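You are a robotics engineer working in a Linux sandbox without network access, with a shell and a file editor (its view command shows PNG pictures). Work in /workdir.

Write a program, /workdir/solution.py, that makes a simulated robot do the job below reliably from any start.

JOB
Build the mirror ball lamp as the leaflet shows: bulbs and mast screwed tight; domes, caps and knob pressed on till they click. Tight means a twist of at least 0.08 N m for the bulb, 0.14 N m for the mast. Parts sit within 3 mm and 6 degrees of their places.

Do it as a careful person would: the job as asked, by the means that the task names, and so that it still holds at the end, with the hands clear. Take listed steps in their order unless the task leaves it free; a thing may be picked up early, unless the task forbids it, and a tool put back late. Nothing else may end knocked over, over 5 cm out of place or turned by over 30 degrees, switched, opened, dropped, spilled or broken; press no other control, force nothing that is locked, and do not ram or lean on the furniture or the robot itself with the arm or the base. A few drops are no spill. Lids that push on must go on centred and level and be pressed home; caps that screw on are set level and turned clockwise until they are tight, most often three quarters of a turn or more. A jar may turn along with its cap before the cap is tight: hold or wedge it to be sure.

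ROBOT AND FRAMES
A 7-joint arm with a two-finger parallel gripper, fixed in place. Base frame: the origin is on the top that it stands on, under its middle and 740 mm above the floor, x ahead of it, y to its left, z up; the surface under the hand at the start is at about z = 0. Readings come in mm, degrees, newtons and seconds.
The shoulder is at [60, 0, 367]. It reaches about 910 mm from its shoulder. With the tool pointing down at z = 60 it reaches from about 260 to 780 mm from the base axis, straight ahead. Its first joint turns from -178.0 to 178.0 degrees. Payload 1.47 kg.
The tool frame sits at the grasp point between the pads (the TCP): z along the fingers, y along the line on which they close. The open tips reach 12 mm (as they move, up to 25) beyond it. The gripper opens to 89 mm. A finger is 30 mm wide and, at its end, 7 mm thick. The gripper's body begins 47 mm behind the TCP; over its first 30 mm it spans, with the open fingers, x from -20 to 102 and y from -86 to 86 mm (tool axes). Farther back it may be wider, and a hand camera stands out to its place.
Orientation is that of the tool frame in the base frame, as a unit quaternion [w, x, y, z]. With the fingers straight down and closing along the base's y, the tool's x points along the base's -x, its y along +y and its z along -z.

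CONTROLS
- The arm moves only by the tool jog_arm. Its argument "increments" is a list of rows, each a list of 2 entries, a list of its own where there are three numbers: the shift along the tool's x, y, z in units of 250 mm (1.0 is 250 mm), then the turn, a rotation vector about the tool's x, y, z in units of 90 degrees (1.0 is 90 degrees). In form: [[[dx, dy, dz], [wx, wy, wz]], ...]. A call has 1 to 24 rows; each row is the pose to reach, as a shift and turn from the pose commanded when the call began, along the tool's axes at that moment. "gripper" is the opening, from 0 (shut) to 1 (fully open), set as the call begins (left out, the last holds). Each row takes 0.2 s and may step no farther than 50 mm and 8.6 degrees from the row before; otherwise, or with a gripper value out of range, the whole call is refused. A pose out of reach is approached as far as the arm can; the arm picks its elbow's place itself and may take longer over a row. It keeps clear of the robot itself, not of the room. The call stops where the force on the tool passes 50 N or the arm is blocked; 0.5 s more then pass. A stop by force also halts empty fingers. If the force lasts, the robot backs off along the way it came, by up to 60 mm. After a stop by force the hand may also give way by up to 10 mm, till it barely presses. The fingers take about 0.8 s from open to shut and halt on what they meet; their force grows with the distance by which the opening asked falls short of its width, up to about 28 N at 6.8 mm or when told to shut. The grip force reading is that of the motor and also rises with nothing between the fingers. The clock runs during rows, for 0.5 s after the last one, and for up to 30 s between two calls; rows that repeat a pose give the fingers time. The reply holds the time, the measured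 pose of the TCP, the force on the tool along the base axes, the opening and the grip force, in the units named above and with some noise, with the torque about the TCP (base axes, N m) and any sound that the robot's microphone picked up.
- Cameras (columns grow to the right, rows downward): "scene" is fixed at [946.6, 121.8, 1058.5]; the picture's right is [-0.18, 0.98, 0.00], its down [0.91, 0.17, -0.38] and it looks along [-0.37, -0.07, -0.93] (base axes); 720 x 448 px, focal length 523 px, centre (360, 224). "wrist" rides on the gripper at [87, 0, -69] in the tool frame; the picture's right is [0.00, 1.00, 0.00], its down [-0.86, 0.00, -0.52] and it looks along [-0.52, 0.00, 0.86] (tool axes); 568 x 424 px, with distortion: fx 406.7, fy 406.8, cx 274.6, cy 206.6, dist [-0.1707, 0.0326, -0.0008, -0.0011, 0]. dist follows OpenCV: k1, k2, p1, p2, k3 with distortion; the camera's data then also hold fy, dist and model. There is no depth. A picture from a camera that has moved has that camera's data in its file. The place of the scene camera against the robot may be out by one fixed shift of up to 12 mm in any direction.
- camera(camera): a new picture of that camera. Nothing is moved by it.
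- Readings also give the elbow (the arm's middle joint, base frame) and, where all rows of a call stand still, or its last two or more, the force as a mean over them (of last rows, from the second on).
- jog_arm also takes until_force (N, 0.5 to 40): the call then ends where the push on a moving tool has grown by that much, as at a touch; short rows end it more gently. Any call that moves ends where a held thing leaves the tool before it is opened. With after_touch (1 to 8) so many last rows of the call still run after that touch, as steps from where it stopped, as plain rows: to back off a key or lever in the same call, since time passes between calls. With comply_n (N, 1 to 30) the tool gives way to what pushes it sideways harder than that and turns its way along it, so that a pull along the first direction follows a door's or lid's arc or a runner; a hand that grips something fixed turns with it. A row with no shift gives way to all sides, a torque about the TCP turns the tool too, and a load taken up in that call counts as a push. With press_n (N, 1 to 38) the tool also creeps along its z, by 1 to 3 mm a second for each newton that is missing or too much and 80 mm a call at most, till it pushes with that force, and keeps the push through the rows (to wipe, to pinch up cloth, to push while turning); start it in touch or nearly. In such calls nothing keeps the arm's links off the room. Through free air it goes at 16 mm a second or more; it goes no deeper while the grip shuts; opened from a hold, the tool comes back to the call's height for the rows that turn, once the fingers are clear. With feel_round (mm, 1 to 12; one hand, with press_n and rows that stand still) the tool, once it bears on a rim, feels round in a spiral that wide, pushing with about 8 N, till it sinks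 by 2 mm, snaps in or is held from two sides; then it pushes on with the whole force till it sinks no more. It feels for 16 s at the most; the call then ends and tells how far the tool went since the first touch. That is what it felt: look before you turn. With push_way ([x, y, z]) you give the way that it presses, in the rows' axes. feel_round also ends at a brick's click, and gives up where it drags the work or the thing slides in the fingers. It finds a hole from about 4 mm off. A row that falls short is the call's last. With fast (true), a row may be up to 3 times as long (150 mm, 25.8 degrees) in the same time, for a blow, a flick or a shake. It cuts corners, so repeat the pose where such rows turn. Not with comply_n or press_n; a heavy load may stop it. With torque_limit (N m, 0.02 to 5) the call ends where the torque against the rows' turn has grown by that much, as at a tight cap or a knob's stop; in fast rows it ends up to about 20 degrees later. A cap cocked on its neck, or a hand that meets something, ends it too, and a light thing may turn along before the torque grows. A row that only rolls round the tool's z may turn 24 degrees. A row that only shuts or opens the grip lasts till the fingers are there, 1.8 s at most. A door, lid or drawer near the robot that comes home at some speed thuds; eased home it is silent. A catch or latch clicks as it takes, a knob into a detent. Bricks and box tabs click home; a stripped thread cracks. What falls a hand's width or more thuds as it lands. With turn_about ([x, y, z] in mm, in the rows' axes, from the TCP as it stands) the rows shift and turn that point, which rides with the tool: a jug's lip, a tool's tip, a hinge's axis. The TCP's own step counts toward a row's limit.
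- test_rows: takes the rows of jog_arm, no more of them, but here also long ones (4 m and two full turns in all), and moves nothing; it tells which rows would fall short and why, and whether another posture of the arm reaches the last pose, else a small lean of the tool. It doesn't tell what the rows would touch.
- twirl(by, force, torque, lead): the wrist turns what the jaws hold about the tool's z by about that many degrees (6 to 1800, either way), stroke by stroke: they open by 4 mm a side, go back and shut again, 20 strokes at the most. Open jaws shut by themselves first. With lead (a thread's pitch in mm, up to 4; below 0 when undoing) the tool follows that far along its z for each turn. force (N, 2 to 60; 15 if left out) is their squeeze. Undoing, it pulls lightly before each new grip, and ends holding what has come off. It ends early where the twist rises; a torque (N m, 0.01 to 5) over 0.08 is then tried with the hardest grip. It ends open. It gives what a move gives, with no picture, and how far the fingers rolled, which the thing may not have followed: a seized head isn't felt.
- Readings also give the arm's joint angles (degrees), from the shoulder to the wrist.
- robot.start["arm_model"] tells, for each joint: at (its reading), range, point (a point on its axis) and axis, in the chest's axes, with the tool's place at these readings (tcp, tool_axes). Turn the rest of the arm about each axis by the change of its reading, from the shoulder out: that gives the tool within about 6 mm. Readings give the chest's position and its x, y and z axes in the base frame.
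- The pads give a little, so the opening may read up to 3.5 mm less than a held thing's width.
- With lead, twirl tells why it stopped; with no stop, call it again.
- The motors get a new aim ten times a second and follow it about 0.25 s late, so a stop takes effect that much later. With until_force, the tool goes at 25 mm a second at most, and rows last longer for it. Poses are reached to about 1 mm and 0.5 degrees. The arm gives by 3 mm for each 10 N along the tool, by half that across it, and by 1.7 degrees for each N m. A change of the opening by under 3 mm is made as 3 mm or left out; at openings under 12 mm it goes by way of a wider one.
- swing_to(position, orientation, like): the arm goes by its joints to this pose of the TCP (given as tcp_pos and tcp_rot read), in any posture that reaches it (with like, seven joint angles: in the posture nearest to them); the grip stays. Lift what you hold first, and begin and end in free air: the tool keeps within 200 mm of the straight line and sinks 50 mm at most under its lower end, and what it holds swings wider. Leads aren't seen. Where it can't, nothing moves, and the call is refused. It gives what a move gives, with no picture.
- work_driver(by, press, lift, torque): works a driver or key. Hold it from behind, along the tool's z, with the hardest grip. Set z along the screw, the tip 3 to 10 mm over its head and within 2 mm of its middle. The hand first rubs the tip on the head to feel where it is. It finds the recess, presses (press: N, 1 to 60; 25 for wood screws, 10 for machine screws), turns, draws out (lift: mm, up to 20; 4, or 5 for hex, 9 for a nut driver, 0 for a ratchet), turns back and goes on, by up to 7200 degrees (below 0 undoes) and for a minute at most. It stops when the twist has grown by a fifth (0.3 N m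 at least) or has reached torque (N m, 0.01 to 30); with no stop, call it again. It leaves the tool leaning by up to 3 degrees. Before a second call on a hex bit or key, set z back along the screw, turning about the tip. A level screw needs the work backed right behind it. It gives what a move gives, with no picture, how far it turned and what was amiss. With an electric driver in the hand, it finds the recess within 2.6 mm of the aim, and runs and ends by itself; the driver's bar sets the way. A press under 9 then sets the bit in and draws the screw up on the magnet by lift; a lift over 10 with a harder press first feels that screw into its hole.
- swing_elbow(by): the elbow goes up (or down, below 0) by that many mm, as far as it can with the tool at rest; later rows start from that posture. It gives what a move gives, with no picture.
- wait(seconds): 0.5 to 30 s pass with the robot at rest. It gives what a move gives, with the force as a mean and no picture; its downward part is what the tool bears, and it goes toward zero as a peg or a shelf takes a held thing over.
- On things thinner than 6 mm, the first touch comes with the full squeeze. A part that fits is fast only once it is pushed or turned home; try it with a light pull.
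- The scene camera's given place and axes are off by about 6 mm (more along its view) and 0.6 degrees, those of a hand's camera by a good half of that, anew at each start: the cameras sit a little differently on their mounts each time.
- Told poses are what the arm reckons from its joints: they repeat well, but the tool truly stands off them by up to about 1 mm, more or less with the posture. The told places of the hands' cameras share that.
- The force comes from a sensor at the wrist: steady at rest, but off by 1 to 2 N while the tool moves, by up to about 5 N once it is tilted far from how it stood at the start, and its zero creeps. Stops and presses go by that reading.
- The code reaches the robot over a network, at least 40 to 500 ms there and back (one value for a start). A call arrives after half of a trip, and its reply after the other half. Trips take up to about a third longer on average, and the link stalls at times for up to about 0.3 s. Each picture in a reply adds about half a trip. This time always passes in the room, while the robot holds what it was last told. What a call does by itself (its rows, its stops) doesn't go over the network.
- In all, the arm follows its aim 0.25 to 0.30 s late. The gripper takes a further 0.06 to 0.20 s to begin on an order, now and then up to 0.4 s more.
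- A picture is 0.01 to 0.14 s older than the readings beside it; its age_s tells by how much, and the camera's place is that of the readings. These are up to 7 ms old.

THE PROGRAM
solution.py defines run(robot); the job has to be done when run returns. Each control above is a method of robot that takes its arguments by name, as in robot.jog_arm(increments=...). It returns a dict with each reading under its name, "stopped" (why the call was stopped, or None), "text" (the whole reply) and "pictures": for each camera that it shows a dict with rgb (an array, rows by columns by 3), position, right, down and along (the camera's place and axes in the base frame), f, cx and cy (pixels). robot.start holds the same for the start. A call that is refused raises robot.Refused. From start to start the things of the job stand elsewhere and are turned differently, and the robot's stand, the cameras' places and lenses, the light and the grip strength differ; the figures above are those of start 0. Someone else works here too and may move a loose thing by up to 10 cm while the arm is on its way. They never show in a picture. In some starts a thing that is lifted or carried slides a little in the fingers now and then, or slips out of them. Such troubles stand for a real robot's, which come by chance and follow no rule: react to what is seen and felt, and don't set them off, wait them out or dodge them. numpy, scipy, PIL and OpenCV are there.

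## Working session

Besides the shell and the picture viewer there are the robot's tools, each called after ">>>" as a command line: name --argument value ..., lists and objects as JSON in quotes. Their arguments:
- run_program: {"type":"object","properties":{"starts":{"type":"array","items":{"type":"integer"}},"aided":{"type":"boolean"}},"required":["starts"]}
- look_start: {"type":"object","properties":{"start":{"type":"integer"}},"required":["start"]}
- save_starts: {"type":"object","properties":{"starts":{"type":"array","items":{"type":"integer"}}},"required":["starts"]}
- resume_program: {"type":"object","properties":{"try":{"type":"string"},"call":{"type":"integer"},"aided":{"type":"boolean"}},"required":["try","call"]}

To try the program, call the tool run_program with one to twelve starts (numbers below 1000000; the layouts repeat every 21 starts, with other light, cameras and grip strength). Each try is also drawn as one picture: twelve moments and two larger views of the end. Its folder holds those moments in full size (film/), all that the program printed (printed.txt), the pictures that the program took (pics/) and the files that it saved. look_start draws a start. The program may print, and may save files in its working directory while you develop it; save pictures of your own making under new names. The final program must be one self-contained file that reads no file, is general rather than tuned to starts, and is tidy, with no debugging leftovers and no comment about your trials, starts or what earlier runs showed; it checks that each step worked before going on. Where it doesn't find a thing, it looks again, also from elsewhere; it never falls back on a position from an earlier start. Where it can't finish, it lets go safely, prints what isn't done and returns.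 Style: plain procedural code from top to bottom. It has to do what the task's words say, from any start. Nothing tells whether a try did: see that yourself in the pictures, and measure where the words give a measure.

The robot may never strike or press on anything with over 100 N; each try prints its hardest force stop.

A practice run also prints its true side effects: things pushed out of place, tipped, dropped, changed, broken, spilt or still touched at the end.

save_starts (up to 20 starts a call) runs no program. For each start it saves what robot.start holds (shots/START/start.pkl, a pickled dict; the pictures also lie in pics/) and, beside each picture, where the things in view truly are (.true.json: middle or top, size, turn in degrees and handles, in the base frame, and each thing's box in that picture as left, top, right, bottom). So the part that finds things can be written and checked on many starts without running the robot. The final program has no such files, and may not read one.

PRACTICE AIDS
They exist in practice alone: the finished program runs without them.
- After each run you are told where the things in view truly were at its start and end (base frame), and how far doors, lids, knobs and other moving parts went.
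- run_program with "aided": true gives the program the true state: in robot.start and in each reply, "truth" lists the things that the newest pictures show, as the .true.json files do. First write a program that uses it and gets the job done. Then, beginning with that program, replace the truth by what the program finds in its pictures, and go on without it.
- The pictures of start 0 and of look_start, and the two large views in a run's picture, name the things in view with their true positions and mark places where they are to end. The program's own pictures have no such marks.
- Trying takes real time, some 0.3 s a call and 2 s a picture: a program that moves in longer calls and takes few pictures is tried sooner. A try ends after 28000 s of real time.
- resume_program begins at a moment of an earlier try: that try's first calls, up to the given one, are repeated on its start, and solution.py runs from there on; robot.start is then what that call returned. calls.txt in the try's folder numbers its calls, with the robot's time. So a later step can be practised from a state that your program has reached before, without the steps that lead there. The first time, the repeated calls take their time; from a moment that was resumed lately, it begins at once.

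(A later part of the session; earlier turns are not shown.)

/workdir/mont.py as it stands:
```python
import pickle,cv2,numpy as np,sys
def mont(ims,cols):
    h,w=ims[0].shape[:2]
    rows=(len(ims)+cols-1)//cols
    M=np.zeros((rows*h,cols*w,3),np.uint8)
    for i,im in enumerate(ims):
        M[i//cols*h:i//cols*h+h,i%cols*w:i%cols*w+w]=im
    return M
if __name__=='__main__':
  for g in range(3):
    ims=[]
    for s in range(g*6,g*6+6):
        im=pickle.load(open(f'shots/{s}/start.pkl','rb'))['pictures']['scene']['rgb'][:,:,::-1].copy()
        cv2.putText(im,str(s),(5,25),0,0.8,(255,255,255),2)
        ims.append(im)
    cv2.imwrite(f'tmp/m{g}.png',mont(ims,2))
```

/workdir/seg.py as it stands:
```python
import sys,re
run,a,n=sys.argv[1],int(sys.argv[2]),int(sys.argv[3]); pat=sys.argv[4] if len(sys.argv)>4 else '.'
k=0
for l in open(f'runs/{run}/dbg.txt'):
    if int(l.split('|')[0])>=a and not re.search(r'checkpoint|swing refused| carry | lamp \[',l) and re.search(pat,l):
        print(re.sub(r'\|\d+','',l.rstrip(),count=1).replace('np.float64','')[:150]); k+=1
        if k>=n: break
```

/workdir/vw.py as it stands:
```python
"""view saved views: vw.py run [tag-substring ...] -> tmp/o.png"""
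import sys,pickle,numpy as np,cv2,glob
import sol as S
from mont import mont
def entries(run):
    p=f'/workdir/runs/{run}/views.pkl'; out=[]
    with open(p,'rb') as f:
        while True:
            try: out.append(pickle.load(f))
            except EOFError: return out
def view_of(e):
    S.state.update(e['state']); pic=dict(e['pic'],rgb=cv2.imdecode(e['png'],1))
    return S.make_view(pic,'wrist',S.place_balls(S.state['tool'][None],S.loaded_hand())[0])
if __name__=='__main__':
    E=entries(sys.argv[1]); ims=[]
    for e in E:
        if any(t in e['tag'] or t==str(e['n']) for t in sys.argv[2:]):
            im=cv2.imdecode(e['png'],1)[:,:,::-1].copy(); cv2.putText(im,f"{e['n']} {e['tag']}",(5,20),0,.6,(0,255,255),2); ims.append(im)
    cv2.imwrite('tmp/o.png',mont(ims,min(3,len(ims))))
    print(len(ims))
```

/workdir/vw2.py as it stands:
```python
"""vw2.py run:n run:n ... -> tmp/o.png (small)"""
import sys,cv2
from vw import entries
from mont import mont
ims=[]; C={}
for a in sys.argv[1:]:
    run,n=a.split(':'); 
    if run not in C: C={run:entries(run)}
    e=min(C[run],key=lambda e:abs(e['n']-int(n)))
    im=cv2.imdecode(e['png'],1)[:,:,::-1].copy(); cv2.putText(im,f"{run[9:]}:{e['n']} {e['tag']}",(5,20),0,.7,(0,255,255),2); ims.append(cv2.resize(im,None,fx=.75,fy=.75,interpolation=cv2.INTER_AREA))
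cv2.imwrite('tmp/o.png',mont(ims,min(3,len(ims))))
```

View /workdir/tmp/o.png

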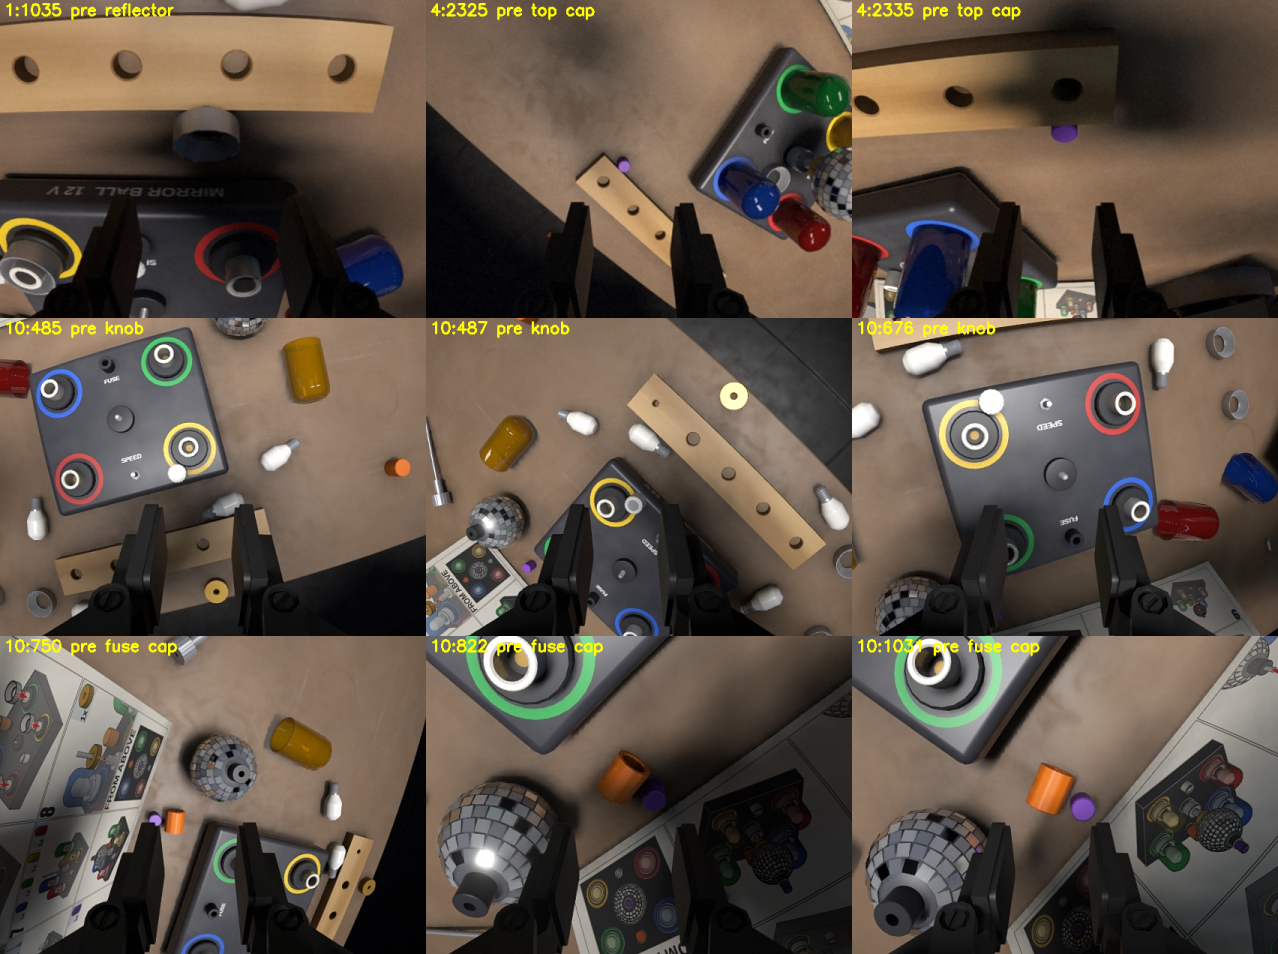

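```bash
cd /workdir; python3 seg.py 037_start13 673 22 'assign|refit|DROP|grip|met|rearr|=====' ; echo; python3 seg.py 037_start13 1393 12 'assign|refit|DROP|grip|met|rearr|=====|put' ; echo; python3 seg.py 037_start13 2215 8 'assign|refit|DROP|grip|met|rearr|====='; echo; python3 seg.py 037_start1 297 10 'assign|refit|DROP'; echo; python3 seg.py 037_start1 1838 12 'assign|refit|DROP'; PYTHONPATH=.:$PYTHONPATH python3 vw2.py 037_start13:680 037_start13:1400 037_start13:2260 037_start1:318 037_start1:1860 037_start10:2010
```

```text
673 ===== reflector c24.2/sl80/tilt31/o7 474.5
673 rearrange c5.0/sl-80/tilt8/o14 (0,0,14,(38.8),0.0)
676 refit reflector [-2.3,0.2,0.4] turn 2.2 score 0.25 of 0.75 err [42.0,79.7,-3.6] tilt 0/89
680 assign reflector [0.21,0.19]
686 assign reflector [0.65,0.59]
686 ===== reflector c13.4/sl80/tilt6/o18 395.0
686 rearrange c7.3/sl-80/tilt6/o14 (0,0,14,(38.8),0.0)
689 refit reflector [-5.6,-7.3,0.8] turn 13.0 score 0.11 of 0.65 err [-10.1,-50.1,-4.3] tilt 0/95
693 assign reflector []
699 assign reflector [0.69,0.69]
699 ===== reflector c13.2/sl80/tilt6/o18 395.0
699 rearrange c7.3/sl-80/tilt6/o14 (0,0,14,(38.8),0.0)
702 refit reflector [-1.5,-1.1,0.0] turn 7.2 score 0.08 of 0.69 err [-14.1,-56.3,-3.5] tilt 0/93
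706 assign reflector [0.25,0.25]
712 assign reflector [0.68,0.6]
712 ===== reflector c13.5/sl80/tilt6/o18 385.9
712 rearrange c6.3/sl-80/tilt12/o14 (10,0,14,(38.8),0.0)
715 refit reflector [-2.5,-1.0,0.4] turn 5.5 score 0.1 of 0.68 err [-6.4,-49.7,-5.5] tilt 0/91
719 assign reflector []
725 assign reflector [0.65,0.6]
725 ===== reflector c13.7/sl80/tilt6/o18 391.4
725 rearrange c7.5/sl-70/tilt16/o14 (0,0,14,(38.8),0.0)

1398 refit green dome [-2.4,-7.3,-0.0] turn 160.8 score 0.07 of 0.72 err [264.9,247.9,-740.0] tilt 90/90
1402 assign green dome []
1411 assign green dome []
1432 assign green dome []
1441 assign green dome []
1462 assign green dome []
1471 assign green dome [0.14]
1497 assign green dome []
1506 assign green dome []
1534 assign green dome []
1543 assign green dome [0.21]
1543 ===== green dome NONE 502.0

2225 assign collar []
2234 assign collar [0.62]
2234 ===== collar c10.1/sl70/tilt12/o18 406.3
2240 refit collar [0.0,0.0,0.0] turn 0.0 score 0.0 of 0.62 err [-2.4,-0.3,1.4] tilt 70/82
2255 assign collar []
2264 assign collar [0.62]
2264 ===== collar c9.6/sl70/tilt12/o18 406.7
2270 refit collar [0.0,0.0,0.0] turn 0.0 score 0.0 of 0.62 err [-2.5,-1.3,1.0] tilt 70/82

300 refit fuse cap [0.72,-0.14,0.03] turn 0.02 score 0.87 of 0.75 err [0.2,-0.5,0.7] tilt 0/0
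308 DROP fuse cap [705.3,297.9,125.0] tilt 2.0
314 assign fuse cap []
320 assign fuse cap []
335 assign fuse cap [0.21]
341 assign fuse cap []
360 assign fuse cap [0.45,0.26]
364 refit fuse cap [-3.4,-4.2,0.0] turn 178.3 score 0.08 of 0.45 err [3.2,1.6,3.0] tilt 89/90
368 assign fuse cap []
374 assign fuse cap []

1838 assign bulb [0.33,0.27]
1841 refit mast [0.41,0.16,0.05] turn 0.13 score 0.77 of 0.72 err -
1851 DROP mast [536.8,161.1,171.3] tilt 46.8
1857 assign mast [0.27,0.11]
1863 assign mast [0.33]
1880 assign mast [0.2]
1886 assign mast [0.26,0.25]
1904 assign mast [0.28]
1910 assign mast [0.22]
1926 assign mast []
1932 assign mast [0.25]
1957 assign mast [0.14,0.0]
```

View /workdir/tmp/o.png

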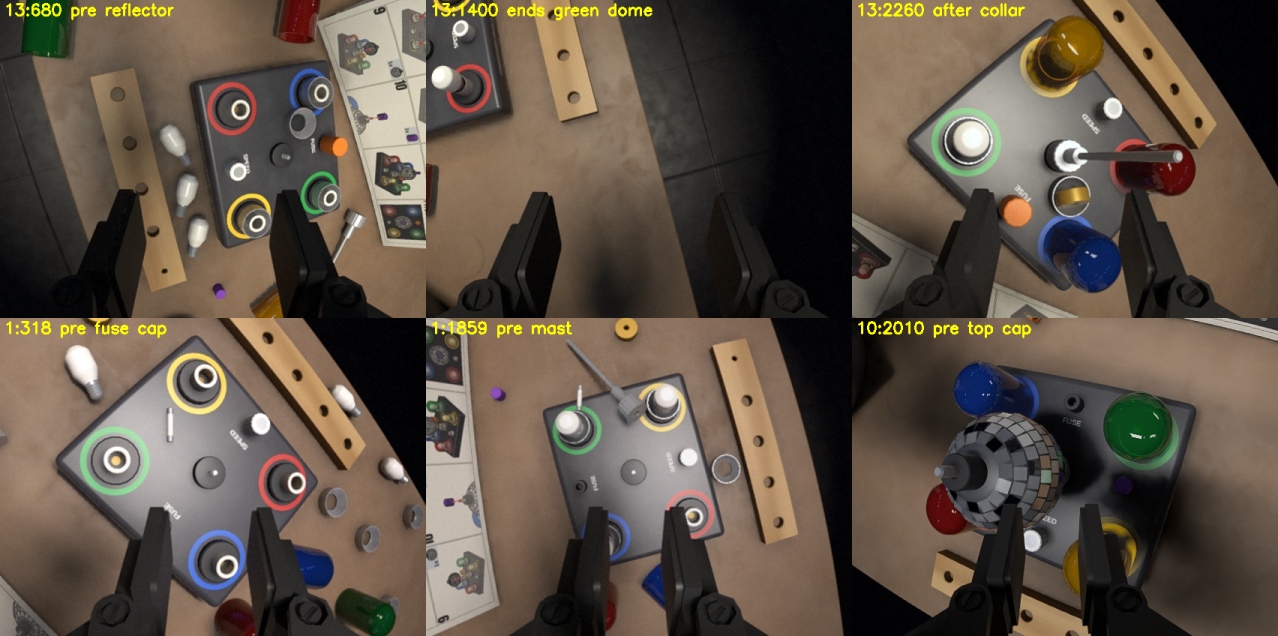

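```bash
cd /workdir; ls; wc -l src/*; cat build.sh; ls runs | tail -20
```

```text
bak
big.py
big_data.py
build.sh
drops.py
ed.py
empty.py
exp.py
exp0.py
fake.py
felt.py
final.py
lib0.py
meas.py
meas2.py
mont.py
off.py
ov.py
pics
rep.py
runs
seg.py
shots
smoke.py
smoke2.py
sol.py
sol_old.py
solution.py
src
start0
stress.py
t_arm.py
t_ball.py
t_big.py
t_big2.py
t_big3.py
t_big4.py
t_big5.py
t_det.py
t_dome.py
t_ends.py
t_ends2.py
t_hand.py
t_map.py
t_map2.py
t_maps.py
t_mem.py
t_moves.py
t_outline.py
t_plan.py
t_post.py
t_pre.py
t_rake.py
t_rake2.py
t_rec.py
t_rect.py
t_refit.py
t_rel.py
t_route.py
t_self.py
t_shape.py
t_sv.py
t_sw.py
tmp
vw.py
vw2.py
    88 src/a_head.py
   103 src/b_parts.py
   122 src/c_arm.py
   107 src/c_room.py
   357 src/d_pictures.py
   243 src/e_finding.py
   179 src/f_motion.py
   261 src/g_looking.py
   238 src/h_planning.py
   228 src/i_handling.py
   133 src/ib_raking.py
   270 src/j_building.py
    62 src/z_dbg.py
  2391 total
#!/bin/bash
# usage: build.sh experiment-file [checkpoint]
cd /workdir
cat $(ls src/[a-y]*_*.py | LC_ALL=C sort) src/z_dbg.py > sol.py
cat sol.py $1 > solution.py
if [ -n "$2" ]; then echo "CKPT = '$(base64 -w0 $2)'" >> solution.py; fi
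python3 -c "import ast;ast.parse(open('solution.py').read())"
032_start115
033_start115
034_start110
035_start121
036_start122
036_start123
036_start124
036_start125
036_start126
036_start127
036_start128
036_start129
036_start130
036_start131
037_start1
037_start10
037_start13
037_start16
037_start4
037_start7
```

```bash
cd /workdir; cat src/a_head.py src/b_parts.py
```

```text
"""Builds the mirror ball lamp in the order of its leaflet.

Every part is a body of revolution. It is found by matching its outline in the pictures, stood upright where it lies,
taken from above, measured again between the fingers, and set on the lamp by sight and by feel.
Lengths are in mm, angles in degrees, forces in newtons. A pose is a 4 x 4 matrix.
"""
import functools
import itertools
import math

import cv2
import numpy as np
from scipy.sparse.csgraph import dijkstra
from scipy.spatial import ConvexHull
from scipy.spatial.transform import Rotation

UP = np.array([0.0, 0.0, 1.0])

# What the program knows about the robot and the room at the moment.
state = {}


class Trouble(Exception):
    """A step did not go as planned; the caller looks again and retries."""


# ---------------------------------------------------------------- geometry

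def unit(v):
    v = np.asarray(v, float)
    return v / np.sqrt((v * v).sum(axis=-1, keepdims=True) + 1e-24)


def turn(axis, degrees):
    return Rotation.from_rotvec(unit(axis) * np.radians(degrees)).as_matrix()


def heading(degrees):
    return np.array([np.cos(np.radians(degrees)), np.sin(np.radians(degrees)), 0.0])


def pose(position, axes=np.eye(3)):
    result = np.eye(4)
    result[:3, :3], result[:3, 3] = axes, position
    return result


def axes_from(z, x=None):
    """Axes with this z, and an x as near to the given one as can be."""
    z = unit(z)
    if x is None:
        x = UP if abs(z[2]) < 0.7 else heading(0)
    x = unit(x - z * (x @ z))
    return np.array([x, z[[1, 2, 0]] * x[[2, 0, 1]] - z[[2, 0, 1]] * x[[1, 2, 0]], z]).T


def inverse(frame):
    return pose(-frame[:3, :3].T @ frame[:3, 3], frame[:3, :3].T)


def apply(frame, points):
    return np.asarray(points, float) @ frame[:3, :3].T + frame[:3, 3]


def shifted(frame, shift):
    result = np.array(frame)
    result[..., :3, 3] += shift
    return result


def angle_between(a, b):
    return np.degrees(np.arccos(np.clip(np.sum(unit(a) * unit(b), axis=-1), -1, 1)))


def turn_vector(axes):
    return np.degrees(Rotation.from_matrix(axes).as_rotvec())


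def turn_matrix(vector):
    return Rotation.from_rotvec(np.radians(vector)).as_matrix()


def swing_onto(a, b):
    """The shortest turn that takes direction a to direction b."""
    axis = np.cross(unit(a), unit(b))
    return turn(axis, angle_between(a, b)) if np.linalg.norm(axis) > 1e-9 else np.eye(3)


# ---------------------------------------------------------------- the kit

# Each part's frame has its origin in the middle of its foot and z along its axis, pointing up in the finished lamp.
# outline: (radius, height) from foot to top; grip: the heights between which the fingers may take it;
# pinches: other such heights, which only serve to get it out of a tight spot or to stand it up;
# mouth: radius of the opening in its foot; bore: (radius, height) of a hole that shows from above;
# way: the heights of its foot over the table where it meets the lamp, where the hand lets it go, and in the end;
# clicks: it has to be pressed on; faint: how well it still matches from a side where it mirrors the table.
DOME = dict(outline=[(25, 0), (25, 60), (23.2, 66.8), (18.3, 72.2), (9.2, 74.8)], grip=(25, 60), count=1, mouth=23.2,
            pinches=[(0, 24)], way=(106, 41.5, 40.3), clicks=True, faint=0.3)
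PARTS = {
    "fuse": dict(outline=[(3.1, 0), (3.1, 32)], grip=(20, 32), count=1, colour="grey", way=(55, 40.3, 40.3)),
    "knob": dict(outline=[(10.5, 0), (10.5, 17), (9.5, 18.5)], grip=(0, 17), count=1, colour="grey", mouth=3.6,
                 way=(55, 44, 43), clicks=True),
    "fuse cap": dict(outline=[(12, 0), (12, 26.5)], grip=(0, 26), count=1, colour="orange", mouth=8.6,
                     way=(72.5, 50, 48.8), clicks=True),
    "reflector": dict(outline=[(19.4, 0), (19.4, 15)], grip=(0, 15), count=4, colour="grey", mouth=11.4,
                      bore=(11.4, 2), way=(64.5, 48, 48)),
    "bulb": dict(outline=[(3.2, 0), (6.3, 2.7), (6.5, 16.8), (12.8, 30.2), (12.8, 50), (9.2, 55.2), (4, 57.8)],
                 grip=(30.5, 49.5), count=4, colour="grey", way=(64.5, 55.3, 48.3)),
    "mast": dict(outline=[(15, 0), (15, 21), (7, 21), (7, 45), (3, 45), (3, 160)], grip=(24, 45), count=1,
                 pinches=[(0, 21)], colour="grey", way=(60, 51.3, 48)),
    "blue dome": dict(DOME, colour="blue"),
    "green dome": dict(DOME, colour="green"),
    "yellow dome": dict(DOME, colour="yellow"),
    "red dome": dict(DOME, colour="red"),
    "collar": dict(outline=[(16, 0), (16, 13)], grip=(0, 13), count=1, colour="yellow", mouth=3.5, bore=(3.5, 12),
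                   way=(208, 147, 92.5)),
    "ball": dict(outline=[(12, 0), (20, 4), (32.5, 15), (38.2, 27.5), (39, 38), (38.2, 47.3), (32.3, 60.5),
                          (20.3, 71.5), (10, 75), (10, 90)], grip=(76, 90), count=1, colour="grey", mouth=3.5,
                 pinches=[(28, 48)], bore=(3.5, 90), way=(208, 105, 105), faint=0.42),
    "top cap": dict(outline=[(8, 0), (8, 16), (7, 17.5)], grip=(0, 17), count=1, colour="purple", mouth=3.6,
                    way=(208, 198, 197), clicks=True),
}
MAST_NUT = (0, 21)
BALL_MIDDLE = 38.0

# Places on the lamp's base, in its own frame.
SOCKETS = {"blue": (-70, 55), "green": (70, 55), "yellow": (70, -55), "red": (-70, -55)}
HOLDER, SHAFT, STUD = (0, 68), (0, -68), (0, 0)
PLATE_HALF, PLATE_TOP, SOCKET_TOP = (110, 95), 40.3, 64.5

# The steps of the leaflet: which part goes where.
STEPS = ([("fuse", HOLDER), ("knob", SHAFT), ("fuse cap", HOLDER)]
         + [(kind, spot) for kind in ("reflector", "bulb") for spot in SOCKETS.values()] + [("mast", STUD)]
         + [(f"{colour} dome", spot) for colour, spot in SOCKETS.items()]
         + [("collar", STUD), ("ball", STUD), ("top cap", STUD)])

# The wooden rack, in a frame under the fuse's hole.
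RACK_HOLES = [(-61 - 58.0 * i, 0) for i in range(4)]
RACK_MIDDLE, RACK_HALF, RACK_TOP = -117.5, (142.5, 25.0), 18.0

# The plate of the robot's stand, and the pole on it.
STAND_MIDDLE, STAND_HALF, STAND_POLE = (-17.5, 42), (152.5, 170), (-130, 170)

# The leaflet leans back from its lower edge.
LEAFLET_HALF_WIDTH, LEAFLET_BACK, LEAFLET_TOP = 211.0, 149.0, 259.0


def length_of(kind):
    return PARTS[kind]["outline"][-1][1]


def radius_of(kind, height=None):
    """The part's radius at these heights (0 beyond its ends), or its largest."""
    radii, heights = np.array(PARTS[kind]["outline"], float).T
    return radii.max() if height is None else np.interp(height, heights + 1e-3 * np.arange(len(radii)), radii, 0, 0)


def grip_width(kind, grip=None):
    return 2 * radius_of(kind, np.mean(grip or PARTS[kind]["grip"]))


def grip_point(kind, frame):
    return apply(frame, UP * np.mean(PARTS[kind]["grip"]))


def middle_of(kind, frame):
    return apply(frame, [0, 0, length_of(kind) / 2])


def resting_pose(kind, spot, rise, yaw):
    """The part on the table with its middle over spot, its axis pointing to yaw and rising by that angle."""
    up, along = np.sin(np.radians(rise)), np.cos(np.radians(rise))
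    axis = heading(yaw) * along + UP * up
    outline = np.array(PARTS[kind]["outline"][2 if kind == "bulb" and 0 < rise < 45 else 0:], float)
    foot = np.array([spot[0], spot[1], 0.0]) - axis * [1, 1, 0] * length_of(kind) / 2
    return pose(foot + UP * (outline[:, 0] * along - outline[:, 1] * up).max(), axes_from(axis))


def resting_rises(kind, fallen):
    """The slopes of the axis at which a part is laid out, or may come to rest after a fall."""
    if kind == "bulb":
        return [-2, 22]
    if kind == "mast":
        return [-4.3, 90]
    if kind == "fuse":
        return [0, 90]
    if not fallen:
        return [90, 0] if "dome" in kind else [90]
    return [90, 0] if kind == "collar" else [90, -28] if kind == "ball" else [90, 0, -90]
```

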